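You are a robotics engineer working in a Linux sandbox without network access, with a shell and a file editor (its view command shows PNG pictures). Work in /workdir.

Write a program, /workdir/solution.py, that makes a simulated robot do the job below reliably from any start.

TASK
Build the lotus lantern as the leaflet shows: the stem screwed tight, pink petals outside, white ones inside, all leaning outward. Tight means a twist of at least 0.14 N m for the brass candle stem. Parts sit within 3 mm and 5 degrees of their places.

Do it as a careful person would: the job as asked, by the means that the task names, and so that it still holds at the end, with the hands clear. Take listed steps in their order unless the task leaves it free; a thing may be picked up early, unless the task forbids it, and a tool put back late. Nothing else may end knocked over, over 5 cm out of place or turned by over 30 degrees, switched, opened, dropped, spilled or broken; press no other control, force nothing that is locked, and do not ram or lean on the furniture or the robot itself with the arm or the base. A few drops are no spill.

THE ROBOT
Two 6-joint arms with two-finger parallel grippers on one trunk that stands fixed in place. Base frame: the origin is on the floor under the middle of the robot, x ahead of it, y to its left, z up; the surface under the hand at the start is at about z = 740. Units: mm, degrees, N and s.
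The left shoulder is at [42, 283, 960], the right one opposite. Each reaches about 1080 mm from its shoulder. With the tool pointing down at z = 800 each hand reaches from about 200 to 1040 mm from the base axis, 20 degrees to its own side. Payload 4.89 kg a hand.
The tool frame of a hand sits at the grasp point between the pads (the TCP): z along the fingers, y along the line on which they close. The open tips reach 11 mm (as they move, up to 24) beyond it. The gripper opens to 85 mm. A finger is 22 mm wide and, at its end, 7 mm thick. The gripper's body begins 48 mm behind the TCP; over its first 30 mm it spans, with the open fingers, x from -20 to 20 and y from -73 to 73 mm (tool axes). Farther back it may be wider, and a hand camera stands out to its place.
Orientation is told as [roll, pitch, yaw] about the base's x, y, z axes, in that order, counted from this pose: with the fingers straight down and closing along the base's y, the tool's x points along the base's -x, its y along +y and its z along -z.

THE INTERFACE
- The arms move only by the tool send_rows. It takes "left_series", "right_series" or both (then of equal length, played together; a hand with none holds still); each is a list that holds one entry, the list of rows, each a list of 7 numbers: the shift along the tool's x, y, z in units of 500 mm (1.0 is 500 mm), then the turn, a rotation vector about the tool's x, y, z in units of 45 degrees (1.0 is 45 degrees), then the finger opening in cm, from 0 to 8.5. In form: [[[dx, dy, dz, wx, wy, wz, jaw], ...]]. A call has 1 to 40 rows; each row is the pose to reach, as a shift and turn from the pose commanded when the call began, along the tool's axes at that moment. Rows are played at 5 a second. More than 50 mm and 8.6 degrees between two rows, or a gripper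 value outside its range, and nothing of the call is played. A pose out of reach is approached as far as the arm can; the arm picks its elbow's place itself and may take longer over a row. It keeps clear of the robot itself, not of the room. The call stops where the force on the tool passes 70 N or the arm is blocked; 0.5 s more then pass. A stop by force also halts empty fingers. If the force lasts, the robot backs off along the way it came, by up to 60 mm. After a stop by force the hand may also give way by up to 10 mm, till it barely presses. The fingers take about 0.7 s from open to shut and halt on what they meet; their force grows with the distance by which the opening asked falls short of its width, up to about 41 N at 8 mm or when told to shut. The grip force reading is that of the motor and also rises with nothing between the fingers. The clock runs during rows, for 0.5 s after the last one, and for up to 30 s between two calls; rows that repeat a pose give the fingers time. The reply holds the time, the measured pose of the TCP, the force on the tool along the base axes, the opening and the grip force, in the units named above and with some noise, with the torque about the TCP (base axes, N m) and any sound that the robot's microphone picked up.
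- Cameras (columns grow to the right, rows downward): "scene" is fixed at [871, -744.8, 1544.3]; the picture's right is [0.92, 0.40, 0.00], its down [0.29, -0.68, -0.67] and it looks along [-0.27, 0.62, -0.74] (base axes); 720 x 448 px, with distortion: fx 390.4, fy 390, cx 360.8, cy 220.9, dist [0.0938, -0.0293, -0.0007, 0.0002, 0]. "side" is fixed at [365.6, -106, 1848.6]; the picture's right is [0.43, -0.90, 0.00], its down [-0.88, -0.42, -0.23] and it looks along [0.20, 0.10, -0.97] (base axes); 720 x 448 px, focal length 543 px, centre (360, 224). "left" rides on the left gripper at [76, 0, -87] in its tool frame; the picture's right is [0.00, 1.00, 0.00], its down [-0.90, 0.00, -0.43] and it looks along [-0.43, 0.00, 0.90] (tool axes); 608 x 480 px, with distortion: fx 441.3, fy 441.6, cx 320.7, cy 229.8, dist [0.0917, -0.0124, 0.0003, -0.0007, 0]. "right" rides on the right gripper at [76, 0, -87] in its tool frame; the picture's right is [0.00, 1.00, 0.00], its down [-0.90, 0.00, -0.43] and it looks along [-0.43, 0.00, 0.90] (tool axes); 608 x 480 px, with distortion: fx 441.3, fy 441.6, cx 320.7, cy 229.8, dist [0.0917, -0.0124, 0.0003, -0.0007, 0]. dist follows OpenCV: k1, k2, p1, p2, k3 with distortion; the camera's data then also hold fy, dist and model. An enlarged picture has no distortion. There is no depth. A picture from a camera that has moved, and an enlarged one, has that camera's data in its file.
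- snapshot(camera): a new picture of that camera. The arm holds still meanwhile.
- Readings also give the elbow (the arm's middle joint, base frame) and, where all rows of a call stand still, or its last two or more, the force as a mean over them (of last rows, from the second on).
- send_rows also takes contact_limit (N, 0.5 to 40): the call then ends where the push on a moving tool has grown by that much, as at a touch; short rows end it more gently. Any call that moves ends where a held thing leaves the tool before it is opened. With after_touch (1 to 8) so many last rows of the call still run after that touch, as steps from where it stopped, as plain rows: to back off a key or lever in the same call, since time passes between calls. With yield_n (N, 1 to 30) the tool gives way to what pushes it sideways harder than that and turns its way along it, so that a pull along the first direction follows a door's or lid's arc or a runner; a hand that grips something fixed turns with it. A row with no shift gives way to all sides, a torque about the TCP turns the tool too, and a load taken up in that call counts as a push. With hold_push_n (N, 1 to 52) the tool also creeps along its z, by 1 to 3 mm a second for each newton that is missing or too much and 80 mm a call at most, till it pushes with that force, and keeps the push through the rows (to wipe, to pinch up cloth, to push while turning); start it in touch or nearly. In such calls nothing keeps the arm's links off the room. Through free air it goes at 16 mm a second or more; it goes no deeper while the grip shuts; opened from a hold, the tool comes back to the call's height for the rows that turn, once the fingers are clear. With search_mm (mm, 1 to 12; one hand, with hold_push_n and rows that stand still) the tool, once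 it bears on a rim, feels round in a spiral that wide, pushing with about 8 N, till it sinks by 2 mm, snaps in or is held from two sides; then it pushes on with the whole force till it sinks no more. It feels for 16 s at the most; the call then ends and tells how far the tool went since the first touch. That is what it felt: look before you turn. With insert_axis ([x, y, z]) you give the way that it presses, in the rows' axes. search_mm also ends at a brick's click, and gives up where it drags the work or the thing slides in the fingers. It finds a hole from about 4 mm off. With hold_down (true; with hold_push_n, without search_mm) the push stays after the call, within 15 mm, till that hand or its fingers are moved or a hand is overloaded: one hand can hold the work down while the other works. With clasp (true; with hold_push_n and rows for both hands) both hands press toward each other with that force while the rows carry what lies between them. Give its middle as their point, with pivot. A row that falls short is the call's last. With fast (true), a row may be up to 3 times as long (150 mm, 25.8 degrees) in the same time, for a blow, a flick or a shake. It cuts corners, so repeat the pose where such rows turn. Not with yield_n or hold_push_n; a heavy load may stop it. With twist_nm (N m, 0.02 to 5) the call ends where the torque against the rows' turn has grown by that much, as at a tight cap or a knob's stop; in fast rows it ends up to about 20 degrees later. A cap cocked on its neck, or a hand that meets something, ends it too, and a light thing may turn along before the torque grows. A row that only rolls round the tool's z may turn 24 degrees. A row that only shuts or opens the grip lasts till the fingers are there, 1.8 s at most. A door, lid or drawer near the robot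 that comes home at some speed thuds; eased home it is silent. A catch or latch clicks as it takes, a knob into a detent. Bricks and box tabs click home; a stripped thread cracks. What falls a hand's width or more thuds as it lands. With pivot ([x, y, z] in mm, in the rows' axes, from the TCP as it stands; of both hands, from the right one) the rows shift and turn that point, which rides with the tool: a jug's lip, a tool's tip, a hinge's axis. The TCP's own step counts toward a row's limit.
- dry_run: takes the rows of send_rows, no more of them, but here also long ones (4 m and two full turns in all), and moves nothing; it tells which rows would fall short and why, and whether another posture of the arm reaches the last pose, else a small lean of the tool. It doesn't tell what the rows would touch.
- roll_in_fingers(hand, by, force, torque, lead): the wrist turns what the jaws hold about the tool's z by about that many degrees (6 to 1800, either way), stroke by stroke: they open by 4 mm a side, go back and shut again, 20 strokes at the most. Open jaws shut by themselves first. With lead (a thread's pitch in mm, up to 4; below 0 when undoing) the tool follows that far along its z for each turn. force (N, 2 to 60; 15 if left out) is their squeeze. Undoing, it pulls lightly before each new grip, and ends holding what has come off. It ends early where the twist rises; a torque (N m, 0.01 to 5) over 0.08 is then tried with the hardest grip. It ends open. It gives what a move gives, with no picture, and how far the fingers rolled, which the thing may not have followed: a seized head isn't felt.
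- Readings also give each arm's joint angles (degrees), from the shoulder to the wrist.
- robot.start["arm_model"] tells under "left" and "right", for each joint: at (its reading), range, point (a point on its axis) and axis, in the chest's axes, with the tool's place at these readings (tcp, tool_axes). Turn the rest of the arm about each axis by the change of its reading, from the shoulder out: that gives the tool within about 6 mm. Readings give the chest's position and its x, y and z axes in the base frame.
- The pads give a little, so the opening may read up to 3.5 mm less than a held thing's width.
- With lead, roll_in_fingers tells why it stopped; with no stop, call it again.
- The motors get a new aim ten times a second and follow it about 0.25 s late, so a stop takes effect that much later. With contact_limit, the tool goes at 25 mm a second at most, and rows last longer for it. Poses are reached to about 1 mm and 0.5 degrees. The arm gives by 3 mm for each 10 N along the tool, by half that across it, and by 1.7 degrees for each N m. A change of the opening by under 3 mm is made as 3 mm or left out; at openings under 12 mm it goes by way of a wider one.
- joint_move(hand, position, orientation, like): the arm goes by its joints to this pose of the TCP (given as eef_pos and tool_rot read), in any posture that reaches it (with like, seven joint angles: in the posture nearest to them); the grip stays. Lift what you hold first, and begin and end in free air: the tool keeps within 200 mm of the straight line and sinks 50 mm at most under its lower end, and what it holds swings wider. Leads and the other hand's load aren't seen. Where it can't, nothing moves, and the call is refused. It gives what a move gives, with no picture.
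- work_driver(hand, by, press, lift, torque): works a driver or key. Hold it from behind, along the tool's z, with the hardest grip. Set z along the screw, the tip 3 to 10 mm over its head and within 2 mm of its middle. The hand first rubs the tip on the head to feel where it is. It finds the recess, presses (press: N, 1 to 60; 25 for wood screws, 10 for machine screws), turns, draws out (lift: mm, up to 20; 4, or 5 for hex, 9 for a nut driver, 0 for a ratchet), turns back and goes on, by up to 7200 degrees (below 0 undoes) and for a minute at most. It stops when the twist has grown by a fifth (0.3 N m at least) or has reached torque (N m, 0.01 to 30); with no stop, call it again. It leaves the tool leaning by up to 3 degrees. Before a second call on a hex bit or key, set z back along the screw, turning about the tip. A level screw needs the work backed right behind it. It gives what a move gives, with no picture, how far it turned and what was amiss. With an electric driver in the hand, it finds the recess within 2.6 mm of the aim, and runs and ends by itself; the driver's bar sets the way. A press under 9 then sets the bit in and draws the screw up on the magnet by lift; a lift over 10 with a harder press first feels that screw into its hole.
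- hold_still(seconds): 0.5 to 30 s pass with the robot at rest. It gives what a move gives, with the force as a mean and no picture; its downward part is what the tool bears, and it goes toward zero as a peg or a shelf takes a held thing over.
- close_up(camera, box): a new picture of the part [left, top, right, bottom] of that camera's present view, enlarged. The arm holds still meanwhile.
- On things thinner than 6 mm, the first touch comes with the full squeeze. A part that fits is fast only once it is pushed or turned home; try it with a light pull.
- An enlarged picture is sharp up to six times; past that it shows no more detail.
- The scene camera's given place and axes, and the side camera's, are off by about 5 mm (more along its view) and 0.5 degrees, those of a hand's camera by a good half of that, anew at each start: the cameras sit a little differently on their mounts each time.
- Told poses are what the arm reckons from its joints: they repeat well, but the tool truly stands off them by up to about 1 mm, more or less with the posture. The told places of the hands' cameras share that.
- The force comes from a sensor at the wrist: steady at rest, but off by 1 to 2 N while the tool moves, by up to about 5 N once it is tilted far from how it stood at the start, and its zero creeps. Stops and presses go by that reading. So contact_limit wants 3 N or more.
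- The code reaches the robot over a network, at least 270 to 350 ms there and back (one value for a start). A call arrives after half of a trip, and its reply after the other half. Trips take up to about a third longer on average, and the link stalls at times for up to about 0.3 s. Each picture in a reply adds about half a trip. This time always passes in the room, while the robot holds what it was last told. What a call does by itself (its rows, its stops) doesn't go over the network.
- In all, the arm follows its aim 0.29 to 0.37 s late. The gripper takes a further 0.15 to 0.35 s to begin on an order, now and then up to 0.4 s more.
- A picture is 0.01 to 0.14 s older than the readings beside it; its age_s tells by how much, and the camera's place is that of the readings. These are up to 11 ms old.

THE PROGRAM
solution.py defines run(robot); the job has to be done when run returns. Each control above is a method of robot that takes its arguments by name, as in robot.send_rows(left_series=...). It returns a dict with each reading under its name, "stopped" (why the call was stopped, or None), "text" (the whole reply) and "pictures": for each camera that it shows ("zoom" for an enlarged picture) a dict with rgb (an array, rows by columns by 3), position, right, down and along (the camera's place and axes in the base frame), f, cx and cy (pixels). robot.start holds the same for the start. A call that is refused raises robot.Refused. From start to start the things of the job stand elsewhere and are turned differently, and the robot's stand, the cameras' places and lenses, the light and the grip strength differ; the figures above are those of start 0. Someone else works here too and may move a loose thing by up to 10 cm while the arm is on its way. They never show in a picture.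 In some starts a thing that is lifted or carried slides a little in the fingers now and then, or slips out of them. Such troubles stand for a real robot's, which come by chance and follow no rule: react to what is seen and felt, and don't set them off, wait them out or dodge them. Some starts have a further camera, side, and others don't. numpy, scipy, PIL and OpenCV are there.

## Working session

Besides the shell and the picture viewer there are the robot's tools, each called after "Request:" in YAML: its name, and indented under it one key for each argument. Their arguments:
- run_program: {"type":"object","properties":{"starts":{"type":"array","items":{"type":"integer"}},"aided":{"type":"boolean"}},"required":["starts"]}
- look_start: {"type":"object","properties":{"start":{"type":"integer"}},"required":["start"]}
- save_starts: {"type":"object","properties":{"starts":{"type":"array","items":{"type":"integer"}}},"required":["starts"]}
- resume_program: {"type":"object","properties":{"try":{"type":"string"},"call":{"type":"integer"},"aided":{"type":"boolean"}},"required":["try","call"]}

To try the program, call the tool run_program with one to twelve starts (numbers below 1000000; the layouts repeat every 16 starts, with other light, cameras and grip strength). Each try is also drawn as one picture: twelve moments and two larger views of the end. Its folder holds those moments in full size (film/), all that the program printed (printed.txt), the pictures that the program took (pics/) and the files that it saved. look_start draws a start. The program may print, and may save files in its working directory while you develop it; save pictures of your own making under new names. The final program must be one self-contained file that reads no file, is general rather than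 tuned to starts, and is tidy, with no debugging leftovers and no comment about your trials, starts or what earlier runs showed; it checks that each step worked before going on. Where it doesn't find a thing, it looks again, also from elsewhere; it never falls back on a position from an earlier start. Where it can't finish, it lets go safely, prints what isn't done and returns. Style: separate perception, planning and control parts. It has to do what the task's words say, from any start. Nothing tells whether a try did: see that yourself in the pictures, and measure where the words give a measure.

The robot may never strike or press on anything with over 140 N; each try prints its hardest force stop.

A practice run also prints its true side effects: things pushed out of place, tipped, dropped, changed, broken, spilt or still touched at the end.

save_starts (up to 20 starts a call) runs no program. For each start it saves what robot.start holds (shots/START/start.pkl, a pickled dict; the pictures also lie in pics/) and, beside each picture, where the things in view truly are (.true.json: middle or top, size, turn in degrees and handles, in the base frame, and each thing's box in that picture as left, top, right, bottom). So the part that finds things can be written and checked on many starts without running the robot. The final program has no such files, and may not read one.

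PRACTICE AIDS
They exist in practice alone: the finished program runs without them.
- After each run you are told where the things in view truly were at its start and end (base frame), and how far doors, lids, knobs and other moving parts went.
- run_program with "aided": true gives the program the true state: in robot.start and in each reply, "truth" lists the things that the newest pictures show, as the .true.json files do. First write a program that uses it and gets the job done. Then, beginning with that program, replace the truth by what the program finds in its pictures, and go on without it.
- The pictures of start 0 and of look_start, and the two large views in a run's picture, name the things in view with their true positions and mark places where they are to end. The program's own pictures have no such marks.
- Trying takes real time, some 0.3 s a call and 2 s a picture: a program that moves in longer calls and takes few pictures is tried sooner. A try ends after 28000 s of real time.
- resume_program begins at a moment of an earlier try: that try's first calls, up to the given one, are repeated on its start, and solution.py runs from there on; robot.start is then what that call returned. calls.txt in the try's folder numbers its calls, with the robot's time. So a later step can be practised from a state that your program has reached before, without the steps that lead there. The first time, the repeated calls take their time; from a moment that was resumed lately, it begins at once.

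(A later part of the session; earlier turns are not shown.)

```bash
cd /workdir && cat src/35_find.py
```

```text
# ======================================================================================
# Perception: finding the things on the table
# ======================================================================================

MAP_CORNER, MAP_STEP, MAP_CELLS = np.array([150.0, -760.0]), 2.0, (500, 720)
SURE, DOUBTFUL = 0.55, 0.48             # the support of a fit that needs no, or a, second thought


def map_point(cells):
    return MAP_CORNER + MAP_STEP * np.asarray(cells, float)


def top_view(view, z):
    """What a view shows at height z, as a map with x down its rows; and where it shows it."""
    rows, columns = (np.arange(n // 10 + 2) * 10 - 5.5 for n in MAP_CELLS)
    spots = map_point(grid(rows, columns))
    pixels = view.project(np.c_[spots, np.full(len(spots), z)]).astype(np.float32)
    pixels = cv2.resize(pixels.reshape(len(rows), len(columns), 2), None, fx=10, fy=10)
    pixels = np.ascontiguousarray(pixels[10:-10, 10:-10])
    seen = cv2.remap(view.clear, pixels[..., 0], pixels[..., 1], cv2.INTER_NEAREST)
    return view.sample(view.colours, pixels), seen > 0


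def greenness(colours):
    red, green, blue = cv2.split(colours)
    return np.clip(8 * (green - np.maximum(red, blue)) / (red + green + blue + 0.2), 0, 0.5) * 2


def warmth(colours):
    """Near 0 for the table, 0.5 for wood, more for brass and amber."""
    red, green, blue = cv2.split(colours)
    return np.clip((red - blue) / (red + 0.1), 0, 1) * (green > 0.9 * blue)


def brassiness(colours):
    """Brass is warm, or white with glare."""
    return np.maximum(warmth(colours), np.clip(2 * (colours[..., 1] - 1.3), 0, 0.8))


def paleness(colours):
    return np.log(colours.min(axis=2) + 0.2)


def pinkness(colours):
    red, green, blue = cv2.split(colours)
    return (np.minimum(red, 1.5 * blue - 0.5 * green) + blue - 2 * green) / (red + blue + 0.1)


def roughness(colours):
    image = np.log(colours + 0.2)
    steps = np.hypot(cv2.Sobel(image, -1, 1, 0), cv2.Sobel(image, -1, 0, 1)).mean(axis=2)
    return steps / (steps + 0.3)


def mosaic(views, z, measure):
    """A measure of colour over the table, averaged over the views that show each place."""
    maps = [top_view(view, z) for view in views]
    count = sum(seen.astype(np.float32) for _, seen in maps)
    return sum(measure(colours) * seen for colours, seen in maps) / np.maximum(count, 1), count > 0


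def masked_mean(values, seen, kernel):
    kernel = kernel.astype(np.float32) / kernel.sum()
    seen = seen.astype(np.float32)
    share = cv2.filter2D(seen, -1, kernel, borderType=cv2.BORDER_CONSTANT)
    total = cv2.filter2D(values * seen, -1, kernel, borderType=cv2.BORDER_CONSTANT)
    return total / np.maximum(share, 0.05), share


def disc_spots(values, seen, radius, count):
    """The places where a disc of this radius stands out most from its surroundings."""
    reach = int((radius + 12) / MAP_STEP)
    distance = MAP_STEP * np.hypot(*np.mgrid[-reach:reach + 1, -reach:reach + 1])
    inside, share = masked_mean(values, seen, distance < radius - 1)
    around, _ = masked_mean(values, seen, (distance > radius + 4) & (distance < radius + 12))
    score = (inside - around) * np.clip(2.5 * share - 1, 0, 1)
    spots = []
    for _ in range(count):
        cell = np.unravel_index(score.argmax(), score.shape)
        spots.append(map_point(cell))
        cv2.circle(score, (int(cell[1]), int(cell[0])), int(radius / MAP_STEP), -9.0, -1)
    return spots


def views_of(views, points, most=4):
    """The nearest views that show most of these points."""
    showing = [view for view in views if view.sees(points).mean() > 0.6]
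    return sorted(showing, key=lambda view: -view.scale(points[0]))[:most]


def fit_base(views, guess, reaches=(3, 2, 1, 0.6), hidden=None):
    return fit_shape(BASE, views, guess, guess, [6, 6, 0.3, 0.01, 0.01, 5], reaches, hidden)


def darkest_slots(view, guess, shift, twist):
    """The pose, within this shift and twist of the guess, that puts the slots on dark spots."""
    shifts = grid(span(-shift, shift, 1.5), span(-shift, shift, 1.5), [0])
    poses = [guess @ pose_of(rotation=turn_z(angle)) for angle in span(-twist, twist, 2)]
    points = np.array([transform(pose, BASE.slots) for pose in poses])[:, None] + shifts[:, None]
    pixels = view.project(points.reshape(-1, 3)).reshape(len(poses), -1, 2)
    green, sigma = view.layers["green"], max(0.6, view.scale(guess[:3, 3]))
    darkness = ((cv2.GaussianBlur(green, (0, 0), sigma) + 5)
                / (cv2.GaussianBlur(green, (0, 0), 6 * sigma) + 5))
    score = np.where(view.contains(pixels), np.minimum(view.sample(darkness, pixels), 1), 1)
    score = score.reshape(points.shape[:3]).sum(axis=2)
    angle, spot = np.unravel_index(score.argmin(), score.shape)
    return shifted(poses[angle], shifts[spot])


def find_base(views):
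    """The green disc; its slots tell how it is turned, but for steps of 60 degrees."""
    fits = []
    for spot in disc_spots(*mosaic(views, BASE_TOP, greenness), BASE_RADIUS, 3):
        guess = pose_of([*spot, BASE_TOP])
        fits += [fit_base([view], darkest_slots(view, guess, 15, 30), (2, 1.5, 1))
                 for view in views_of(views, transform(guess, BASE.slots), 2)]
    best = max(fits, key=lambda fit: fit.evidence, default=None)
    return best.pose if best and best.support > 0.3 else None


def calibrate(views, base):
    """Each hand camera's true mount and the base's pose, or None if too few slots show."""
    hands = sorted({view.hand for view in views})
    spread = np.r_[10, 10, 10, np.tile([2, 2, 5, 0.3, 0.3, 0.3], len(hands)),
                   np.tile([0.2] * 3, len(views))]

    def mount_at(values, hand):
        at = 3 + 6 * hands.index(hand)
        return CAMERA_MOUNT @ motion_of(values[at:at + 6])

    def base_at(values):
        return shifted(base @ pose_of(rotation=turn_z(values[2])), [values[0], values[1], 0])

    def place_views(values):
        for view, wobble in zip(views, values[3 + 6 * len(hands):].reshape(-1, 3)):
            view.pose = shifted(view.tool @ mount_at(values, view.hand), wobble)

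    def errors(values):
        place_views(values)
        return np.concatenate([m.errors(base_at(values)) for m in matches])

    matches = []
    for view in views:
        guess = darkest_slots(view, base, 18, 4)
        fit = fit_shape(BASE, [view], guess, guess, [5, 5, 5, 0.3, 0.3, 3], (3, 2, 1, 0.6))
        if fit.support > 0.5:
            matches.append(match_edges(view, BASE, fit.pose, 0.6))
    if any(sum(m.view.hand == hand for m in matches) < 2 for hand in hands):
        return None
    weights = np.concatenate([m.weight for m in matches])
    values = np.zeros(len(spread))
    for tolerance in (10.0, 2.0, 0.4):
        values, _ = solve_robustly(errors, 0.25 * weights, tolerance, spread, values, rounds=2)
    place_views(values)
    return {hand: mount_at(values, hand) for hand in hands}, base_at(values)


def best_placing(values, template, angles):
    """Where and how turned a template of weights, given by (ahead, aside), best meets a map."""
    step = 2 * MAP_STEP
    offsets = step * np.stack(np.mgrid[-42:43, -62:63], -1)
    values = np.ascontiguousarray(values[::2, ::2], np.float32)
    placings = []
    for angle in angles:
        weights = template(*np.moveaxis(offsets @ turn_z(angle)[:2, :2], -1, 0))
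        score = cv2.filter2D(values, -1, np.float32(weights), borderType=cv2.BORDER_CONSTANT)
        cell = np.unravel_index(score.argmax(), score.shape)
        placings.append((score[cell] * step ** 2, map_point(2 * np.array(cell)), angle))
    return max(placings, key=lambda placing: placing[0])


def find_leaflet(views, base):
    """The long pale edge with which the leaflet stands on the table, behind the base."""
    def edge(ahead, aside):
        along = np.abs(aside) < LEAFLET.HALF_WIDTH
        paper = along & (ahead > 0) & (ahead < 16)
        table = ((along & (ahead < 0) & (ahead > -16))
                 | (~along & (np.abs(aside) < 245) & (np.abs(ahead) < 16)))
        return paper / paper.sum() - table / table.sum()

    def paper(colours):
        return np.clip(colours.min(axis=2) - 1, 0, 0.6)

    values, _ = mosaic(views, TABLE_Z, paper)
    values[:int((base[0, 3] - MAP_CORNER[0]) / MAP_STEP)] = 0
    _, spot, angle = best_placing(values, edge, span(-24, 24, 2))
    guess = pose_of([*spot, TABLE_Z], turn_z(angle))
    fit = fit_shape(LEAFLET, views, guess, guess, [8, 25, 0.1, 0.01, 0.01, 3], (14, 10, 6, 3))
    return fit.pose if fit.support > 0.25 else None


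def woodenness(colours):
    """1 for a board, 0 for a petal that may lie on one, -1 for anything else."""
    red, green, blue = cv2.split(colours)
    wood = (red > 0.8) & (blue < 0.72 * red) & (blue > 0.33 * red) & (green < 0.93 * red)
    petal = (pinkness(colours) > 0.06) | (colours.min(axis=2) > 1.4)
    return np.where(petal, 0.0, np.where(wood, 1.0, -1.0))


def find_racks(views):
    """The wooden boards, as (shape, pose)."""
    values, _ = mosaic(views, RACK_TOP, woodenness)
    racks = []
    for _ in RACKS:
        placings = [(*best_placing(values, shape.covers, np.arange(-90, 90, 5)), shape)
                    for shape in RACKS]
        score, spot, angle, shape = max(placings, key=lambda placing: placing[0])
        if score < 15000:
            break
        guess = pose_of([*spot, RACK_TOP], turn_z(angle))
        cell = (spot - MAP_CORNER) / MAP_STEP
        cv2.circle(values, (int(cell[1]), int(cell[0])), int(130 / MAP_STEP), -1.0, -1)
        fit = fit_shape(shape, views, guess, guess, [6, 6, 0.1, 0.01, 0.01, 3], (8, 5, 2.5))
        racks.append((shape, fit.pose))
    return racks


def fit_round(kind, views, guess):
    fit = fit_shape(ROUND[kind], views, guess, guess, [6, 6, 1, 0.01, 0.01, 0.01], (5, 3, 2, 1.5))
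    return Part(kind, fit.pose, fit.support)


def find_round(kind, views, scene):
    """The stem, liner or tealight where it stands on the table, on a board or on the base."""
    shape, found = ROUND[kind], []
    measure = {"stem": brassiness, "liner": warmth, "tealight": paleness}[kind]
    for floor in (TABLE_Z, RACK_TOP, BASE_TOP):
        top = floor + shape.height
        for spot in disc_spots(*mosaic(views, top, measure), shape.radius, 14):
            guess = pose_of([*spot, top])
            near = views_of(views, transform(guess, shape.cloud))
            if (near and scene.floor(guess[:3, 3])[0] == floor
                    and not scene.off_limits(guess[:3, 3], near[0].eye)):
                part = fit_round(kind, near, guess)
                found += [part] if any(looks_like(part, view) for view in near) else []
        best = max(found, key=lambda part: part.support, default=None)
        if best and best.support > 0.58:
            return best
    return None


def odd_spots(views, scene, radius, count):
    """Places where the views show something of this size that is none of the known parts."""
    def paint(points, margin, value):
        points = (points[:, None, :2] + circle(margin, count=12)[:, :2]).reshape(-1, 2)
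        cells = np.int32((points - MAP_CORNER) / MAP_STEP)
        cv2.fillConvexPoly(unknown, cv2.convexHull(cells[:, ::-1].copy()), value)

    values, seen = mosaic(views, TABLE_Z + 18, roughness)
    unknown = np.zeros(seen.shape, np.uint8)
    paint(scene.ground[:, 0], 60, 1)
    for part in scene.built + scene.loose:
        paint(part.cloud, 7, 0)
    if scene.leaflet is not None:
        paint(transform(scene.leaflet, box_corners([0, -LEAFLET.HALF_WIDTH, 0],
                                                   [LEAFLET.DEPTH, LEAFLET.HALF_WIDTH, 0])), 6, 0)
    return [np.r_[spot, TABLE_Z + 18] for spot in disc_spots(values * unknown, seen, radius, count)]


def fit_turned(views, part):
    """A round part in any attitude; one that stands on an end is taken to stand straight."""
    free = 3.0 if abs(part.pose[2, 2]) < 0.95 else 0.01
    fit = fit_shape(TURNED[part.kind], views, part.pose, pose_of(part.middle),
                    (3, 3, 2, free, free, 2 * free), (4, 3, 2, 1, 0.6))
    return Part(part.kind, fit.pose, fit.support)


def turned_guesses(kind, views, spot, floor):
    """The poses round a spot, upright, upside down or on its side, that suit a round part best."""
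    shape, step = ROUND[kind], 3.2 / views[0].scale(spot)
    shifts = grid(span(-20, 20, step), span(-20, 20, step), [0])
    blurred = [cv2.GaussianBlur(view.slopes, (0, 0), 1.6) for view in views]
    guesses = []
    for rotation in [np.eye(3), turn_x(180)] + [turn_z(yaw) @ turn_x(shape.tilt_on_side)
                                                for yaw in range(0, 360, 12)]:
        pose = shape.resting(rotation, floor)
        pose = shifted(pose, (spot - Part(kind, pose).middle) * [1, 1, 0])
        scores = np.hstack([edge_strengths(view, slopes, TURNED[kind], pose, shifts)
                            for view, slopes in zip(views, blurred)]).sum(axis=1)
        guesses.append((scores.max(), Part(kind, shifted(pose, shifts[scores.argmax()]))))
    return [guess for _, guess in sorted(guesses, key=lambda guess: -guess[0])[:6]]


def find_turned(kind, views, scene):
    """The stem, liner or tealight in close views from several sides, however it lies."""
    best, most_proof = None, 10.0 * len(views)
    for spot in odd_spots(views, scene, ROUND[kind].radius + 3, 3):
        for guess in turned_guesses(kind, views, spot, scene.floor(spot)[0]):
            part = fit_turned(views, guess)
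            strengths = np.hstack([edge_strengths(view, view.slopes, TURNED[kind], part.pose,
                                                  np.zeros((1, 3))) for view in views])
            proof = np.sum(strengths - 0.33)
            if proof > most_proof and any(looks_like(part, view) for view in views):
                best, most_proof = part, proof
    return best


def fit_petal(kind, views, guess, spread, reaches=(5, 3, 2, 1), pivot=None, hidden=None):
    """`spread`: shifts across, along and up, then pitch, roll and yaw about the pivot."""
    across = unit(guess[:3, 0] * [1, 1, 0])
    frame = pose_of(transform(guess, PETAL[kind].waist if pivot is None else pivot),
                    np.c_[across, np.cross(UP, across), UP])
    fit = fit_shape(PETAL[kind], views, guess, frame, spread, reaches, hidden)
    return Part(kind, fit.pose, fit.support)


def glass_blobs(view, kind):
    """Outlines of the patches that may be a petal's glass, whole and sharply bounded."""
    if kind == "pink":
        values, levels = pinkness(view.colours), (0.05, 0.09, 0.14)
    else:
        values, levels = paleness(view.colours), np.arange(-0.3, 1.0, 0.09)
    edge = cv2.erode(view.clear, np.ones((5, 5)), borderValue=0) == 0
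    blobs = []
    for level in levels:
        mask = cv2.morphologyEx((values > level).astype(np.uint8), cv2.MORPH_OPEN, np.ones((3, 3)))
        for contour in cv2.findContours(mask, cv2.RETR_LIST, cv2.CHAIN_APPROX_NONE)[0]:
            area = -cv2.contourArea(contour, oriented=True)
            if area < 150 or edge[contour[:, 0, 1], contour[:, 0, 0]].mean() > 0.12:
                continue
            moments = cv2.moments(contour)
            centre = np.array([moments["m10"], moments["m01"]]) / moments["m00"]
            spot = view.on_level(centre, TABLE_Z + 20)[0]
            solidity = area / cv2.contourArea(cv2.convexHull(contour))
            if 450 < area / view.scale(spot) ** 2 < 6500 and solidity > 0.8:
                blobs.append((solidity * area ** 0.08, centre, spot, contour))
    kept = []
    for blob in sorted(blobs, key=lambda blob: -blob[0]):
        if all(np.linalg.norm(blob[2] - other[2]) > 8 for other in kept):
            kept.append(blob)
    return [blob[1:] for blob in kept]


@dataclass
class Attitude:
    """A way in which a petal may lie or stand, and how far a fit may stray from it."""
    name: str
    pose: np.ndarray
    spread: tuple


@lru_cache(maxsize=None)
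def fallen_attitudes(kind):
    return [Attitude("any", PETAL[kind].resting(turn_x(pitch) @ turn_z(roll), TABLE_Z + lift),
                     (8, 8, 6, 12, 20, 10))
            for pitch in range(-170, 190, 20) for roll in (0, -40, 40) for lift in (0, 22, 50)]


@lru_cache(maxsize=None)
def usual_attitudes(kind):
    shape = PETAL[kind]
    flat, propped, standing = (turn_x(pitch) for pitch in (*shape.rests, -RESTING_LEAN))
    return [Attitude("flat", shape.resting(flat), (6, 6, 0.2, 0.3, 0.3, 8)),
            Attitude("propped", shape.resting(propped), (6, 6, 0.2, 1.5, 1.5, 8)),
            Attitude("on board", shape.resting(flat, RACK_TOP), (6, 6, 0.2, 0.3, 0.3, 8)),
            Attitude("standing", shape.resting(standing, TABLE_Z + 5), (6, 6, 0.2, 1, 0.5, 8))]


def likelihood(part, attitude, scene):
    """The petal's support, less where it would hang in the air or be sunk into something."""
    floor = scene.floor(part.cloud)
    gaps = part.cloud[:, 2] - floor
    if attitude.name == "standing":
        return part.support * (floor[0] > TABLE_Z)
    if attitude.name == "on board":
        return part.support * (0.95 if np.mean(floor > TABLE_Z) > 0.7 else 0.0)
    hanging = attitude.name == "propped" and floor.max() == TABLE_Z
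    return part.support * (0.85 if hanging else 1) * (0.8 if np.mean(gaps < -6) > 0.06 else 1)


def petal_guesses(view, kind, centre, contour, attitudes, count):
    """The poses whose outlines look most like this blob."""
    shape = PETAL[kind]
    inside = np.zeros(view.rgb.shape[:2], np.uint8)
    cv2.drawContours(inside, [contour], -1, 1, -1)
    distance = (cv2.distanceTransform(inside, cv2.DIST_L2, 3)
                + cv2.distanceTransform(1 - inside, cv2.DIST_L2, 3))
    outline = (shape.wire + 1.5 * shape.inward)[::2]
    middle = np.average(shape.rim * [0, 1, 1], axis=0, weights=shape.rim[:, 0])
    yaws = np.array([turn_z(angle) for angle in range(0, 360, 6)])
    guesses = []
    for attitude in attitudes:
        rotations = yaws @ attitude.pose[:3, :3]
        anchor = view.on_level(centre, transform(attitude.pose, middle)[2])[0]
        points = anchor + (outline - middle) @ rotations.transpose(0, 2, 1)
        pixels = view.project(points.reshape(-1, 3)).reshape(len(yaws), -1, 2)
        misfit = np.minimum(view.sample(distance, pixels) / view.scale(anchor), 6).mean(axis=1)
        for i in np.flatnonzero((misfit <= np.roll(misfit, 1)) & (misfit < np.roll(misfit, -1))):
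            guesses.append((misfit[i], attitude,
                            pose_of(anchor - rotations[i] @ middle, rotations[i])))
    return [guess[1:] for guess in sorted(guesses, key=lambda g: g[0])[:count] if guess[0] < 4]


def same_part(a, b):
    """Whether two finds lie so much upon each other that they must be one part."""
    gaps = np.linalg.norm(a.cloud[::3, None, :2] - b.cloud[None, ::2, :2], axis=2)
    return a.kind == b.kind and np.mean(gaps.min(axis=1) < 6) > 0.6


def explains(part, view, pixel):
    hull = cv2.convexHull(view.project(part.cloud).astype(np.float32))
    depth = cv2.pointPolygonTest(hull, tuple(map(float, pixel)), True)
    return depth > 6 * view.scale(part.middle)


def find_petals(kind, views, scene, thorough=False):
    """The petals of one colour that the views show, other than those already in the scene."""
    known, found = scene.built + scene.loose, []
    blobs = [(view, *blob) for view in views for blob in glass_blobs(view, kind)]
    blobs.sort(key=lambda blob: np.linalg.norm(blob[1] - blob[0].centre) / blob[0].focal[0])
    for view, centre, spot, contour in blobs:
        sure = known + [part for part in found if part.support > SURE]
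        if scene.off_limits(spot, view.eye) or any(explains(part, view, centre) for part in sure):
            continue
        guesses = petal_guesses(view, kind, centre, contour, usual_attitudes(kind), 7)
        if thorough:
            guesses += petal_guesses(view, kind, centre, contour, fallen_attitudes(kind), 12)
        tries = []
        for attitude, guess in guesses:
            near = views_of(views, transform(guess, PETAL[kind].cloud[::4]), 3 + thorough) or [view]
            part = fit_petal(kind, near, guess, attitude.spread,
                             pivot=None if attitude.name == "any" else np.zeros(3))
            tries.append(Part(kind, part.pose, likelihood(part, attitude, scene)))
        best = max(tries, key=lambda part: part.support, default=None)
        if best and best.support > 0.33 and looks_like(best, view):
            found.append(best)
    kept = []
    for part in sorted(found, key=lambda part: -part.support):
        if not any(same_part(part, other) for other in known + kept):
            kept.append(part)
    return kept


def looks_like(part, view):
    """Whether the middle of a part has the colour of its kind."""
    if part.kind in PETAL:
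        spots = PETAL[part.kind].rim[3:-3] * [0, 1, 1]
    else:
        spots = circle(ROUND[part.kind].radius / 2, count=12)
    colours = view.sample(view.colours, view.project(transform(part.pose, spots))[None])
    pink, warm, brassy = (np.median(measure(colours)) for measure in (pinkness, warmth, brassiness))
    return {"pink": pink > 0.06, "white": pink < 0.06 and warm < 0.3, "stem": brassy > 0.5,
            "liner": warm > 0.45, "tealight": pink < 0.06 and warm < 0.3}[part.kind]
```

```bash
cd /workdir && cat src/60_build.py
```

```text
# ======================================================================================
# Control: getting about, and looking over the table
# ======================================================================================

STATIONS = (                            # the cameras' x, left y, right y, z and dip
    (680, 230, -330, 1280, 68), (540, 230, -330, 1280, 78), (400, 230, -330, 1280, 83))
FURTHER_STATIONS = (
    ((440, 140, -200, 1210, 76), (620, 140, -200, 1210, 66)),
    ((420, 320, -420, 1200, 84), (640, 320, -420, 1200, 72)))
CALIBRATION_LOOKS = ((0, 64.5, 280), (70, 80, 240), (-70, 55, 240))     # bearing, dip, distance


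class Scout:
    """Keeps the scene up to date and leads the arms through it."""

    def __init__(self, robot):
        self.body = Body(robot)
        self.arms = self.body.arms
        self.planner = Planner({hand: arm.kinematics for hand, arm in self.arms.items()})
        self.scene, self.outdated, self.last_trouble = None, True, None
        self.further_stations = itertools.chain([()], itertools.cycle(FURTHER_STATIONS))

    def room_for(self, hand, other_at=None):
        other = self.arms[OTHER[hand]]
        tool = other.aim if other_at is None else other_at
        return Room(self.scene, figure=figure_of(other.kinematics, tool, other.gap, other.load))

    def way_to(self, hand, goal, other_at=None):
        arm = self.arms[hand]
        return route(self.room_for(hand, other_at), arm.kinematics, arm.aim, goal, arm.gap,
                     arm.load)

    def travel(self, hand, goal, opening=None):
        """Lead a hand to a pose on a clear way; an idle other hand makes room if it has to."""
        other = OTHER[hand]
        if opening is not None:
            self.arms[hand].opening = opening
        for parking in [None] + parkings(other) * (self.arms[other].load is None):
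            path = self.way_to(hand, goal, parking)
            if path:
                if parking is not None:
                    self.retire(other, parking)
                self.body.play({hand: path}, settle=1)
                return
        raise Setback(f"the {hand} hand has no clear way")

    def park(self, hand):
        if all(gap_between(self.arms[hand].aim, pose)[0] > 10 for pose in parkings(hand)):
            self.retire(hand, parkings(hand)[0])

    def retire(self, hand, parking):
        """Go to a parking place; where no way seems clear, straight up first."""
        arm = self.arms[hand]
        path = self.way_to(hand, parking) if self.scene else None
        if path is None:
            above = raised(arm.aim, parking[2, 3] - 60)
            path = line(arm.aim, above) + (glide(arm.kinematics, above, parking)
                                           or line(above, parking))
        self.body.play({hand: path})

    def withdraw(self, hand):
        """Take a hand away from whatever it was at: a part straight up, bare fingers backward."""
        arm = self.arms[hand]
        if arm.load is None and arm.opening < arm.width - 2 and arm.width > 3:
            self.body.release(hand)
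        if self.scene is None or self.room_for(hand).clearance(
                arm.kinematics, arm.aim, arm.gap, arm.load) >= TRAVEL_CLEARANCE:
            return
        goal = shifted(arm.aim, 60 * UP) if arm.load else backed(arm.aim, 60)
        if arm.can_follow([goal]):
            self.body.move(hand, goal, step=12)

    def look_over_table(self):
        """Pictures of the whole table; after the first time, from further places as well."""
        views = []
        for arm in self.arms.values():
            arm.opening = WIDE_OPEN
        for x, *ys, z, dip in STATIONS + next(self.further_stations):
            self.body.play({hand: line(self.arms[hand].aim, camera_tool([x, y, z], 0, dip, 0))
                            for hand, y in zip(HANDS, ys)}, settle=2)
            views += [self.body.look(hand) for hand in HANDS]
        self.body.play({hand: line(self.arms[hand].aim, parkings(hand)[0]) for hand in HANDS})
        return views

    def look_round(self, spot, reach, distance):
        """Close pictures, from several sides, of all that lies within reach of a spot."""
        hand, tools = self.planner.viewpoints(self.scene, spot, distance)
        if not tools:
            raise Setback("no camera gets close enough for a second look")
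        self.park(OTHER[hand])
        views = []
        for tool in tools:
            self.travel(hand, tool, WIDE_OPEN)
            views.append(self.body.look(hand, spot + np.r_[circle(reach, -25), circle(reach, 35)]))
        self.park(hand)
        return views

    def look_closer(self, views):
        """Look round doubtful finds, and wherever the views hint at a part that is missing."""
        scene = self.scene
        for part in list(scene.loose):
            if part.support < DOUBTFUL or self.planner.failures(part):
                close_views = self.look_round(part.middle, 85, 260)
                scene.loose.remove(part)
                find_parts(close_views, scene, [part], thorough=True)
        for spot in suspect_spots(views, scene, self.last_trouble)[:3]:
            if any(map(scene.missing, SHAPE)):
                find_parts(self.look_round(spot, 85, 260), scene, thorough=True)

    def calibrate_cameras(self, base):
        """Learn from close views of the bare base how the cameras sit; returns the base's pose."""
        views = []
        for hand in HANDS:
            for look in CALIBRATION_LOOKS:
                self.body.move(hand, camera_tool(base[:3, 3], *look), settle=2)
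                views.append(self.body.look(hand, transform(base, circle(BASE_RADIUS + 3))))
            self.body.move(hand, parkings(hand)[0])
        result = calibrate(views, base)
        if result is None:
            raise Setback("the base's slots don't show from close by")
        for hand in HANDS:
            self.arms[hand].mount = result[0][hand]
        return result[1]

    def survey(self):
        """Find everything anew; only which places in the lantern are filled is kept."""
        views = self.look_over_table()
        base = track_base(views, self.scene) if self.scene else find_base(views)
        if base is None:
            raise Setback("the base is not to be seen")
        if self.scene is None:
            base = self.calibrate_cameras(base)
            for view in views:
                view.pose = view.tool @ self.arms[view.hand].mount
        scene = Scene(base, find_leaflet(views, base), find_racks(views))
        if self.scene:
            scene.filled, scene.ground = self.scene.filled, self.scene.ground
            scene.leaflet = self.scene.leaflet if scene.leaflet is None else scene.leaflet
        find_parts(views, scene, self.scene.loose if self.scene else [])
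        self.scene = scene
        self.look_closer(views)
        self.outdated = False


# ======================================================================================
# Control: building the lantern
# ======================================================================================

THREAD_PITCH = 1.25
TIGHTENING, TIGHT = 0.24, 0.17          # N m: what is asked of the wrist, and what has to be felt
MOST_STEPS, MOST_SETBACKS = 90, 10      # the setbacks count anew after each part that is set


class Builder(Scout):
    def __init__(self, robot):
        super().__init__(robot)
        self.refused = robot.Refused

    # ---- taking, handing over and laying down

    def approach(self, pick):
        """Look at the part from close by and put the open fingers round it.

        Returns the pick as it now is, or None if the close look calls for another plan."""
        hand, scene = pick.hand, self.scene
        self.park(OTHER[hand])
        self.travel(hand, backed(pick.tool, LOOK_BACK), WIDE_OPEN)
        part = self.look_at(hand, pick.part)
        pick = self.planner.pick(scene, Room(scene), part, hand,
                                 pick.grip.following(pick.part, part))
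        if pick:
            self.arms[hand].opening = pick.grip.opening
            self.body.line_up(hand, backed(pick.tool, 36), tolerance=1.0)
            self.reach_for(pick)
        return pick

    def take(self, pick):
        self.body.grasp(pick.hand, pick.load(self.arms[pick.hand].tool))
        self.scene.loose.remove(pick.part)
        self.lift(pick.hand)

    def look_at(self, hand, part):
        """Replace a loose part of the scene by what a close view shows of it."""
        view = self.body.look(hand, surroundings(part))
        found = refit_loose(view, self.scene, part)
        if found is None:
            raise Setback(f"the {NAMES[part.kind]} isn't where it was")
        self.scene.loose[self.scene.loose.index(part)] = found
        return found

    def reach_for(self, pick):
        """Bring the open fingers round the part; where they need all the depth, feel the floor."""
        hand, grip = pick.hand, pick.grip
        arm = self.arms[hand]
        swing = finger_reach(grip.width) - finger_reach(grip.opening)
        shallow = tip_height(self.scene, pick.tool, grip.width) < TIP_HEIGHT + 1
        touched = self.body.feel_way(hand, backed(pick.tool, -(swing + 4.5) * shallow))
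        if touched and (inverse(pick.tool) @ arm.tool)[2, 3] < -2.5:
            raise Setback(f"the fingers met something on their way to the {NAMES[grip.kind]}")
        if touched and swing > 0.6:
            self.body.move(hand, backed(arm.aim, swing))
        elif shallow and not touched:
            self.body.move(hand, pick.tool)

    def lift(self, hand):
        """Lift the load clear; a petal that stands in a slot comes out along its tab."""
        arm = self.arms[hand]
        upright = arm.load.kind in PETAL and arm.held[2, 2] > 0.97
        out = shifted(arm.aim, 20 * (arm.held[:3, 2] if upright else UP))
        self.body.play({hand: line(arm.aim, out, 7) + line(out, shifted(out, 35 * UP), 18)})

    def hand_over(self, job):
        giver, taker = job.pick.hand, OTHER[job.pick.hand]
        giving, grip = self.arms[giver], job.second_grip
        self.travel(giver, giving.load.tool_for(job.meeting))
        self.travel(taker, backed(giving.held @ grip.pose, LOOK_BACK), WIDE_OPEN)
        part = self.see_load(giver, by=taker)
        self.arms[taker].opening = grip.opening
        self.body.line_up(taker, backed(part.pose @ grip.pose, 30), tolerance=1.0)
        if self.body.feel_way(taker, part.pose @ grip.pose, gentle=0):
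            raise Setback("the hands touched at the handover")
        self.body.grasp(taker, grip.load)
        self.body.release(giver, play=16)
        self.body.move(giver, backed(giving.aim, LOOK_BACK), step=18)
        self.park(giver)

    def see_load(self, hand, by=None, view=None):
        """Measure in a picture how a hand holds its petal."""
        arm = self.arms[hand]
        part = Part(arm.load.kind, arm.held)
        part = fit_widely([view or self.body.look(by or hand, surroundings(part))], part)
        if part.support < 0.45:
            raise Setback(f"the {NAMES[part.kind]} doesn't sit in the {hand} hand as it should")
        arm.load = replace(arm.load, pose=inverse(arm.tool) @ part.pose)
        return part

    def lay_down(self, hand):
        arm = self.arms[hand]
        pose = self.planner.resting_place(self.scene, hand, arm.load, arm.held[:3, 3])
        if pose is None:
            raise Setback(f"there is no room to lay the {NAMES[arm.load.kind]} down")
        tool = arm.load.tool_for(pose)
        self.travel(hand, shifted(tool, 60 * UP))
        self.body.move(hand, shifted(tool, 30 * UP), step=15)
        self.body.feel_way(hand, shifted(tool, -12 * UP), gentle=22)
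        if arm.tool[2, 3] > tool[2, 3] + 15:
            self.scene.loose.append(Part(arm.load.kind, arm.held))
            raise Setback("the place to lay it down isn't free")
        self.scene.loose.append(Part(arm.load.kind, pose))
        self.planner.laid_aside.append(self.scene.loose[-1])
        if arm.load.kind in ROUND:
            self.outdated, self.last_trouble = True, pose[:3, 3]
        self.body.move(hand, shifted(arm.aim, 1.5 * UP))
        self.body.release(hand, FINGER_PLAY)
        self.body.move(hand, backed(arm.aim, LOOK_BACK), step=18)

    def push(self, pick, nudge):
        """With the fingers at a petal, push it over the table."""
        arm = self.arms[pick.hand]
        self.outdated = True
        way = [nudged(arm.aim, pick.part, share * nudge)
               for share in span(0, 1, 2.5 / np.abs(nudge).max())[1:]]
        self.body.play({pick.hand: way}, contact_limit=8)
        self.body.move(pick.hand, backed(arm.aim, LOOK_BACK), step=12)

    # ---- setting parts in

    def see_base(self, view, *parts, about=None):
        fit = refit_base([view], self.scene, *parts, about=about)
        if fit.support < 0.45:
            raise Setback("the base isn't where it was")
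        self.scene.base = fit.pose

    def feel_into(self, hand, mouth, depth, search, tries):
        """Lower the load from the pose `mouth` until it goes in by `depth`, trying round about."""
        arm = self.arms[hand]
        for _ in range(tries):
            pose = mouth @ pose_of(search.next_offset())
            self.body.line_up(hand, arm.load.tool_for(shifted(pose, 3.5 * UP)), tolerance=0.3)
            self.body.feel_way(hand, shifted(arm.aim, -(depth + 9) * UP), gentle=depth + 9)
            reached = (inverse(mouth) @ arm.held)[:3, 3]
            if reached[2] < -depth:
                return True
            search.rule_out(reached)
            self.body.move(hand, shifted(arm.aim, (3.5 - reached[2]) * UP), step=6)
        return False

    def set_petal(self, hand, place):
        arm, scene = self.arms[hand], self.scene
        self.travel(hand, arm.load.tool_for(shifted(scene.seat(place, lean=0), HOVER * UP)))
        self.see_load(hand)
        if self.planner.setting_cost(scene, self.room_for(hand), hand, arm.load, place) >= NO_WAY:
            raise Setback("the petal can't go in as it is held")
        self.body.move(hand, arm.load.tool_for(shifted(scene.seat(place, lean=0), 70 * UP)), 15)
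        for _ in range(2):
            mouth = slot_pose(scene.base, *place)
            lookout, shows_slot = self.planner.lookout(scene, hand, arm.load, place)
            if self.body.feel_way(hand, lookout, gentle=0):
                raise Setback("the petal touched something over its slot")
            view = self.body.look(hand, np.r_[surroundings(Part(place[0], arm.held)),
                                              transform(mouth, circle(25))])
            petal = self.see_load(hand, view=view)
            if shows_slot:
                self.see_base(view, petal, about=mouth)
            if self.feel_into(hand, slot_pose(scene.base, *place), SLOT_DEPTH - 3.5,
                              HoleSearch(0.6, (0.6, 1.2)), tries=5):
                break
        else:
            raise Setback("the petal doesn't go into its slot")
        self.body.move(hand, shifted(arm.aim, -2 * UP))
        self.body.release(hand)
        scene.filled.append(place)
        self.body.move(hand, backed(arm.aim, LOOK_BACK), step=14, settle=1)
        self.check_place(self.body.look(hand, surroundings(Part(place[0], scene.seat(place)))), place)

    def check_place(self, view, place):
        """See that a part stands in its place; if it doesn't seem to, look from other sides."""
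        part = fit_seated([view], self.scene, place)
        if part.support < 0.4 or not is_seated(part, self.scene, place):
            self.review()
            if place not in self.scene.filled:
                raise Setback(f"the {NAMES[part.kind]} doesn't stand in its place")

    def set_round(self, hand):
        arm, scene = self.arms[hand], self.scene
        kind = arm.load.kind
        seat = self.planner.round_seat(scene, hand, arm.load)
        self.travel(hand, arm.load.tool_for(shifted(seat, 45 * UP)))
        view = self.body.look(hand)
        part = fit_rings([view], Part(kind, arm.held), (3, 0.3, 3, 0.5, 2), arm.tool[:3, :3])
        if part.support > SURE and np.any(np.array(gap_between(part.pose, arm.held)) > [2.5, 3]):
            arm.load = replace(arm.load, pose=inverse(arm.tool) @ part.pose)
        self.see_base(view, part)
        rim, depth = ROUND[kind].entry
        mouth = pose_of(scene.seat((kind, 0))[:3, 3] + rim * UP, seat[:3, :3])
        if not self.feel_into(hand, mouth, depth, HoleSearch(1.0, (0.9, 0.9)), tries=10):
            raise Setback(f"the {kind} doesn't go in")
        self.body.release(hand, FINGER_PLAY)
        self.finish_round(hand, kind)

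    def finish_round(self, hand, kind):
        """With the open fingers round a part in its place: screw it, leave it and check it."""
        scene = self.scene
        if kind == "stem":
            self.screw_stem(hand)
        scene.filled.append((kind, 0))
        self.body.move(hand, backed(self.arms[hand].aim, LOOK_BACK), step=18, settle=1)
        view = self.body.look(hand, transform(scene.base, circle(BASE_RADIUS - 8)))
        self.see_base(view)
        self.check_place(view, (kind, 0))

    def screw_stem(self, hand):
        """Turn the stem down until it is tight; if it won't get tight, take it off again."""
        arm = self.arms[hand]
        grip = Grip("stem", "rim", yaw=azimuth(-arm.aim[:3, 0]) - 90)
        upright = shifted(self.scene.seat(("stem", 0)) @ grip.pose, 3 * UP)
        self.body.line_up(hand, upright, tolerance=0.4)
        for _ in range(3):
            stopped = self.body.roll(hand, by=1800, torque=TIGHTENING, lead=THREAD_PITCH)
            upright = shifted(upright, (arm.tool - upright)[2, 3] * UP)
            self.body.play({hand: glide(arm.kinematics, arm.aim, upright) or [upright]})
            if stopped and self.holds_twist(hand, grip.load):
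                return
        if any(self.body.roll(hand, by=-1800, lead=-THREAD_PITCH) for _ in range(3)):
            self.body.grasp(hand, grip.load)
        raise Setback("the stem doesn't get tight")

    def holds_twist(self, hand, load):
        """Whether the stem stands a twist that counts as tight without turning on."""
        arm = self.arms[hand]
        self.body.grasp(hand, load)
        rows = [arm.aim @ pose_of(rotation=turn_z(angle)) for angle in np.arange(1, 21) / 4]
        holds = self.body.play({hand: rows}, twist_nm=TIGHT)
        self.body.release(hand, FINGER_PLAY)
        return holds

    # ---- the whole job

    def do(self, job):
        hand = job.pick.hand
        try:
            pick = self.approach(job.pick)
            if pick is None:
                return
            if job.nudge is not None:
                return self.push(pick, job.nudge)
            if is_on_stud(pick.part, self.scene):
                self.scene.loose.remove(pick.part)
                return self.finish_round(hand, "stem")
            self.take(pick)
            if job.second_grip:
                self.hand_over(job)
                hand = OTHER[hand]
        except Setback:
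            self.planner.failed_picks.append(job.pick)
            self.last_trouble = self.arms[hand].tool[:3, 3]
            raise
        try:
            if job.place is None:
                self.lay_down(hand)
            elif job.place[0] in PETAL:
                self.set_petal(hand, job.place)
            else:
                self.set_round(hand)
        except Setback:
            self.planner.failed_settings.append((hand, job.place))
            self.last_trouble = self.arms[hand].tool[:3, 3]
            raise

    def free_hands(self):
        """Leave off safely: draw back, lay down what is held, and park."""
        for hand in sorted(HANDS, key=lambda hand: self.arms[hand].load is not None):
            self.withdraw(hand)
            if self.arms[hand].load:
                self.lay_down(hand)
            if self.scene:
                self.park(hand)

    def let_go(self):
        """Leave off for good.  What finds no better place is put down right under the hand."""
        for way_out in (self.free_hands, self.put_down):
            try:
                return way_out()
            except (Setback, self.refused) as trouble:
                print(f"Setback: {trouble}.")

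    def put_down(self):
        for hand, arm in self.arms.items():
            if arm.load:
                drop = arm.load.cloud(arm.aim)[:, 2].min() - TABLE_Z + 10
                self.body.feel_way(hand, shifted(arm.aim, -drop * UP))
                self.body.release(hand, FINGER_PLAY)
                self.body.move(hand, backed(arm.aim, LOOK_BACK), step=18)

    def review(self):
        """Look at the lantern from all sides to see which places are filled."""
        review_places(self.look_round(self.scene.base[:3, 3] + 30 * UP, 135, 340), self.scene)

    def lacking(self):
        """The kinds of parts that the lantern still lacks, in the leaflet's order."""
        return [kind for kind in SHAPE if self.scene is None or self.scene.free_places(kind)]

    def step(self):
        """Do the next job.  Tells whether there is none left and the lantern looks right."""
        if not self.lacking():
            self.review()
            if self.lacking():
                raise Setback("the lantern doesn't look complete")
            return True
        kind = self.lacking()[0]
        job = self.planner.next_job(self.scene, kind)
        if job:
            self.do(job)
            return False
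        if kind != "stem" and not any(part.kind == kind for part in self.scene.loose):
            self.review()
        raise Setback(f"no {NAMES[kind]} is to be had")

    def build(self):
        """Tells whether the lantern was built.  After a setback it looks at everything anew."""
        setbacks, most_filled = 0, 0
        for _ in range(MOST_STEPS):
            try:
                if self.outdated:
                    self.free_hands()
                    self.survey()
                if self.step():
                    return True
                if len(self.scene.filled) > most_filled:
                    setbacks, most_filled = 0, len(self.scene.filled)
            except (Setback, self.refused) as trouble:
                print(f"Setback: {trouble}.")
                setbacks, self.outdated = setbacks + 1, True
                if setbacks > MOST_SETBACKS:
                    break
        return False


def run(robot):
    builder = Builder(robot)
    if builder.build():
        print("The lantern is built.")
        return
    builder.let_go()
    lacking = [NAMES[kind] for kind in builder.lacking()]
    print("Not done:", ", ".join(lacking) or "the last inspection")
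```

```bash
cd /workdir && cat dev/t_tip.py dev/lib.py; cat /tmp/a.py; echo ------; cat /tmp/new.py
```

```text
exec(open('/workdir/dev/lib.py').read())
import time,re
def cases():
    for f in sorted(glob.glob('/workdir/runs/021_*/log.txt')):
        d=os.path.dirname(f); cur=None; out=[]
        for l in open(f):
            if l.startswith('laid'): t=eval(l[l.index('{'):]); cur=dict(d=d,kind=l.split()[1],t=t,views=[],survey=None); out.append(cur)
            if l.startswith('POSE'): cur['pose']=np.array(eval(l[l.index('['):]))
            if l.startswith('around'): cur['views'].append(int(l.split()[2]))
            if l.startswith('stage'):
                n=int(l.split()[-1])
                for c in out:
                    if c['survey'] is None: c['survey']=list(range(n-9,n+1))
        yield from out
def shrink(v,k):
    v.rgb=cv2.resize(v.rgb,None,fx=k,fy=k,interpolation=cv2.INTER_AREA); v.focal=v.focal*k; v.centre=(v.centre+.5)*k-.5; v.size=np.array(v.rgb.shape[1::-1]); return v
def lv(d,n): return load_view(d+'/v%03d'%n)[0]
import glob,os,pickle,json,sys
_src=''.join(open(f).read()+'\n' for f in sorted(glob.glob('/workdir/src/*.py')))
open('/tmp/lib_all.py','w').write(_src)
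exec(compile(_src,'/tmp/lib_all.py','exec'))
np.set_printoptions(precision=2,suppress=True,linewidth=170)
def view_of(pic,hand,pos,opening=85,mount=CAMERA_MOUNT):
    Rc=Rotation.from_matrix(np.c_[pic['right'],pic['down'],pic['along']]).as_matrix()
    return View(pic,hand,pose_of(pos,Rc@CAMERA_MOUNT[:3,:3].T),opening,mount)
def draw(view,shape,pose,im=None,k=1):
    if im is None: im=cv2.resize(view.rgb[:,:,::-1],None,fx=k,fy=k,interpolation=cv2.INTER_CUBIC)
    e=shape.edges(transform(inverse(pose),view.eye)); P=transform(pose,e.points); ok=e.visible&view.sees(P)
    for p,w in zip(view.project(P)[ok],e.weight[ok]):
        cv2.circle(im,tuple((((p+.5)*k-.5)*16).astype(int)),14,(255,0,0) if w==1 else (0,255,0) if w<.5 else (0,0,255),-1,cv2.LINE_AA,4)
    return im
def load_view(f):
    d,extra=pickle.load(open(f+'.pkl','rb')); v=View.__new__(View); v.__dict__.update(d); return v,extra
def truth_pose(colour,c,yaw,phi):
    ctr=np.array([0,69/2-1.75,75/2]) if colour=='pink' else np.array([0,25/2-1.75,93/2])
    R=turn_z(yaw)@turn_x(phi); return pose_of(np.array(c)-R@ctr,R)
def rpy(p): return Rotation.from_matrix(p[:3,:3]).as_euler('xyz',degrees=True)
def montage(ims,cols,out,k=1):
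    h,w=ims[0].shape[:2]; ims=[cv2.resize(i,(int(w*k),int(h*k)),interpolation=cv2.INTER_AREA) for i in ims]
    ims+= [ims[0]*0]*(-len(ims)%cols)
    cv2.imwrite(out,np.vstack([np.hstack(ims[i:i+cols]) for i in range(0,len(ims),cols)]))
def survey(n):
    f=glob.glob('/workdir/runs/00[78]_start%d/survey.pkl'%(n+16))[0]
    return [view_of(p,h,e) for h,p,e,r in pickle.load(open(f,'rb'))]
def truths(n):
    T={}
    for f in glob.glob('/workdir/shots/%d/pics/*.true.json'%(n%16)):
        for t in json.load(open(f))['things']: T[(t['name'],tuple(t['centre']))]=t
    return list(T.values())
def ctr_of(p):
    if p.kind in PETAL: return transform(p.pose,[0,69/2-1.75,75/2] if p.kind=='pink' else [0,25/2-1.75,93/2])
    return p.pose[:3,3]-[0,0,SHAPE[p.kind].height/2]
def compare(p,T):
    c=ctr_of(p); t=min([t for t in T if p.kind in t['name']],key=lambda t:np.linalg.norm(c-t['centre']))
    d=c-t['centre']
    if p.kind in PETAL: return np.linalg.norm(d[:2]),d[2],wrap(azimuth(p.pose[:3,0])-t['yaw']),angle_between(p.pose[:3,2],UP)-t['tilt']
    return np.linalg.norm(d[:2]),d[2],0,0
def unpack(d):
    v=View.__new__(View); v.__dict__.update(d); return v
def calibrated(n):
    f='/tmp/cal%d.pkl'%n
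    vs,cal,base,truth=pickle.load(open(glob.glob('/workdir/runs/01[45]_start%d/survey.pkl'%(n+32))[0],'rb'))
    vs=[unpack(d) for d in vs]; cal=[unpack(d) for d in cal]
    if not os.path.exists(f): pickle.dump(calibrate(cal,base),open(f,'wb'))
    m,base=pickle.load(open(f,'rb'))[:2]; k=0
    for v in vs+cal: v.pose=v.tool@m[v.hand]
    return vs,cal,base,m,k
def scene_of(n):
    f='/tmp/scene%d.pkl'%n
    if not os.path.exists(f):
        vs,cal,base,m,k=calibrated(n); sc=Scene(base,find_leaflet(vs,base),find_racks(vs))
        sc.loose=[find_round(k,vs,sc) for k in ROUND]
        for k in PETAL: sc.loose+=find_petals(k,vs,sc)
        pickle.dump((sc.base,sc.leaflet,[(RACKS.index(s),p) for s,p in sc.racks],[(p.kind,p.pose,p.support) for p in sc.loose]),open(f,'wb'))
    b,l,r,ps=pickle.load(open(f,'rb')); sc=Scene(b,l,[(RACKS[i],p) for i,p in r],[Part(*p) for p in ps]); sc.outline_ground(); return sc
def kin_of(n):
    st=pickle.load(open('/workdir/shots/%d/start.pkl'%n,'rb'))
    return {h:Kinematics(h,st['arm_model'][h],np.array(st['chest position'],float)) for h in HANDS}
def scene_from(e):
    d=e['scene']; return Scene(d['base'],d['leaflet'],[(RACKS[i],p) for i,p in d['racks']],[Part(*p) for p in d['loose']],list(d['filled']),d['ground'])
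def rv(run,n):
    v,e=load_view(glob.glob('/workdir/runs/*_start%s/v%03d.pkl'%(run,n))[-1][:-4]); return v,e,(scene_from(e) if e['scene'] else None)
def held_of(e,hand=None):
    for h,a in e['arms'].items():
        if a[3] and hand in (None,h): return Part(a[3][0],a[0]@a[3][1])
def label(im,t):
    cv2.putText(im,t,(5,22),0,.7,(0,255,255),2); return im
def plan_view(sc,text='',k=0.62,extra=()):
    im=np.full((int(760*k),int(1200*k),3),90,np.uint8)
    def px(P): P=np.atleast_2d(P); return np.c_[(560-P[:,1])*k,(1020-P[:,0])*k].astype(np.int32)
    cv2.polylines(im,[px(sc.ground[:,0])],True,(160,160,160),1)
    for s,p in sc.racks: cv2.fillConvexPoly(im,cv2.convexHull(px(transform(p,box_corners([*-s.half,0],[*s.half,0])))),(90,150,200))
    cv2.fillConvexPoly(im,px(transform(sc.base,circle(85))),(80,150,80))
    if sc.leaflet is not None: cv2.fillConvexPoly(im,cv2.convexHull(px(transform(sc.leaflet,box_corners([0,-210,0],[190,210,0])))),(200,200,200))
    for p in sc.built+sc.loose:
        c={'pink':(200,130,255),'white':(255,255,255),'stem':(0,200,230),'liner':(0,100,200),'tealight':(230,255,230)}[p.kind]
        cv2.fillConvexPoly(im,cv2.convexHull(px(p.cloud)),c)
        if p.kind in PETAL: cv2.circle(im,tuple(px(transform(p.pose,[0,0,6]))[0]),4,(0,200,255),-1)
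    for P in extra: cv2.polylines(im,[cv2.convexHull(px(P))],True,(0,0,255),1)
    return label(im,text)
exec(open('/workdir/dev/t_tip.py').read())
def ctr(p): return p.pose[:3,3]-p.pose[:3,2]*SHAPE[p.kind].height/2
def show(p,c): return 'None' if p is None else '%.2f d%.0f a%.0f'%(p.support,np.linalg.norm(ctr(p)-c['t']['centre']),angle_between(p.pose[:3,2],c['pose'][:3,2]))
for c in cases():
    C=np.array(c['t']['centre']); t0=time.time()
    vs=[lv(c['d'],n) for n in c['views']]; vs=[shrink(v,2.2/v.scale(C)) for v in vs]
    sc=scene_from(load_view(c['d']+'/v%03d'%c['views'][0])[1]); sc.loose=[p for p in sc.loose if p.kind!=c['kind']]
    print(c['d'][-8:],c['kind'],c['t']['tilt'],'close:',[show(find_turned(k,vs[-4:],sc),c) for k in ROUND],'%.1fs'%(time.time()-t0))
    if c['survey']:
        vs=[lv(c['d'],n) for n in c['survey']]
        sc=scene_from(load_view(c['d']+'/v%03d'%c['survey'][0])[1]); sc.loose=[p for p in sc.loose if p.kind!=c['kind']]
        print('     survey',show(find_round(c['kind'],vs,sc),c),[[int(np.linalg.norm((s-C)[:2])) for s in suspect_spots(vs,sc,lt)[:4]] for lt in (None,C+[40,40,0])])
for ns in (range(20,30),range(33,43)):
    vs=[rv(78,n)[0] for n in ns]; sc=rv(78,30)[2]; C=np.array([530,101,759.])
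    print(78,[[int(np.linalg.norm((s-C)[:2])) for s in suspect_spots(vs,sc,lt)[:4]] for lt in (None,np.array([544,117,800]))])
vs=[rv(77,n)[0] for n in range(150,160)]; sc=rv(77,160)[2]; sc.loose=[]
t0=time.time()
for th in (False,True):
    for p in find_petals('white',vs,sc,th): print(th,'%.2f'%p.support,ctr_of(p),rpy(p.pose),time.time()-t0)
vs=[rv(77,n)[0] for n in (160,171,182)]; vs=[shrink(v,2.2/v.scale(np.array([571,-284,752]))) for v in vs]
for p in find_petals('white',vs,sc,True): print(th,'%.2f'%p.support,ctr_of(p),rpy(p.pose),time.time()-t0)
------
def sharpness(views, shape, pose, shifts):
    """How well a shape's edges show, from 0 to 1, at each of these shifts from a pose."""
    total, count = np.zeros(len(shifts)), 0
    for view in views:
        edges = shape.edges(transform(inverse(pose), view.eye))
        points = transform(pose, edges.points)
        usable = edges.visible & view.sees(points)
        if not usable.any():
            continue
        pixels = view.project(points[usable])
        x, y = unit(view.project(transform(pose, edges.points + 0.1 * edges.brighter)[usable])
                    - pixels).T
        moves = view.project(pose[:3, 3] + shifts) - view.project(pose[:3, 3])
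        xx, xy, yy = np.moveaxis(view.sample(view.slopes, pixels + moves[:, None]), 2, 0)
        across = xx * x * x + 2 * xy * x * y + yy * y * y
        total += np.sum((2 * across - xx - yy) / (xx + yy + FAINT ** 2), axis=1)
        count += len(pixels)
    return (total - BASE_*count) / (100*len(views))
BASE_=0.3

FAINT=1.5
def fit_turned(kind, views, spot, floor):
    """A round part near a spot, however it lies."""
    shape, outline = ROUND[kind], TURNED[kind]
    step = 1.6 / views[0].scale(spot)
    shifts = grid(span(-14, 14, step), span(-14, 14, step), [0])
    guesses = []
    for rotation in [np.eye(3), turn_x(180)] + [turn_z(yaw) @ turn_x(shape.tilt_on_side)
                                                for yaw in range(0, 360, 12)]:
        pose = shape.resting(rotation, floor)
        pose = shifted(pose, (spot - transform(pose, shape.cloud).mean(axis=0)) * [1, 1, 0])
        scores = sharpness(views, outline, pose, shifts)
        guesses.append((scores.max(), shifted(pose, shifts[scores.argmax()])))
    found = []
    for _, guess in sorted(guesses, key=lambda guess: -guess[0])[:6]:
        frame = pose_of(transform(guess, shape.cloud).mean(axis=0))
        pose = fit_shape(outline, views, guess, frame, (2, 2, 1, 3, 3, 6), (3, 2, 1, 0.6)).pose
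        found.append(Part(kind, pose, sharpness(views, outline, pose, np.zeros((1, 3)))[0]))
    return sorted(found, key=lambda part: -part.support)

def roughness(colours):
    image = np.log(colours + 0.2)
    steps = np.hypot(cv2.Sobel(image, -1, 1, 0), cv2.Sobel(image, -1, 0, 1)).mean(axis=2)
    return steps / (steps + 0.3)

def odd_spots(views, scene, count):
    values, seen = mosaic(views, TABLE_Z + 18, roughness)
    ground = np.zeros(seen.shape, np.uint8)
    def cells(points): return cv2.convexHull(((points[:, :2] - MAP_CORNER) / MAP_STEP)[:, ::-1].astype(np.int32))
    cv2.fillConvexPoly(ground, cells((scene.ground + circle(60)[:, :2]).reshape(-1, 2)), 1)
    for part in scene.built + scene.loose:
        cv2.fillConvexPoly(ground, cells((part.cloud[::3, None] + circle(9, count=8)).reshape(-1, 3)), 0)
    return disc_spots(values * ground, seen, 22, count), values*ground
```

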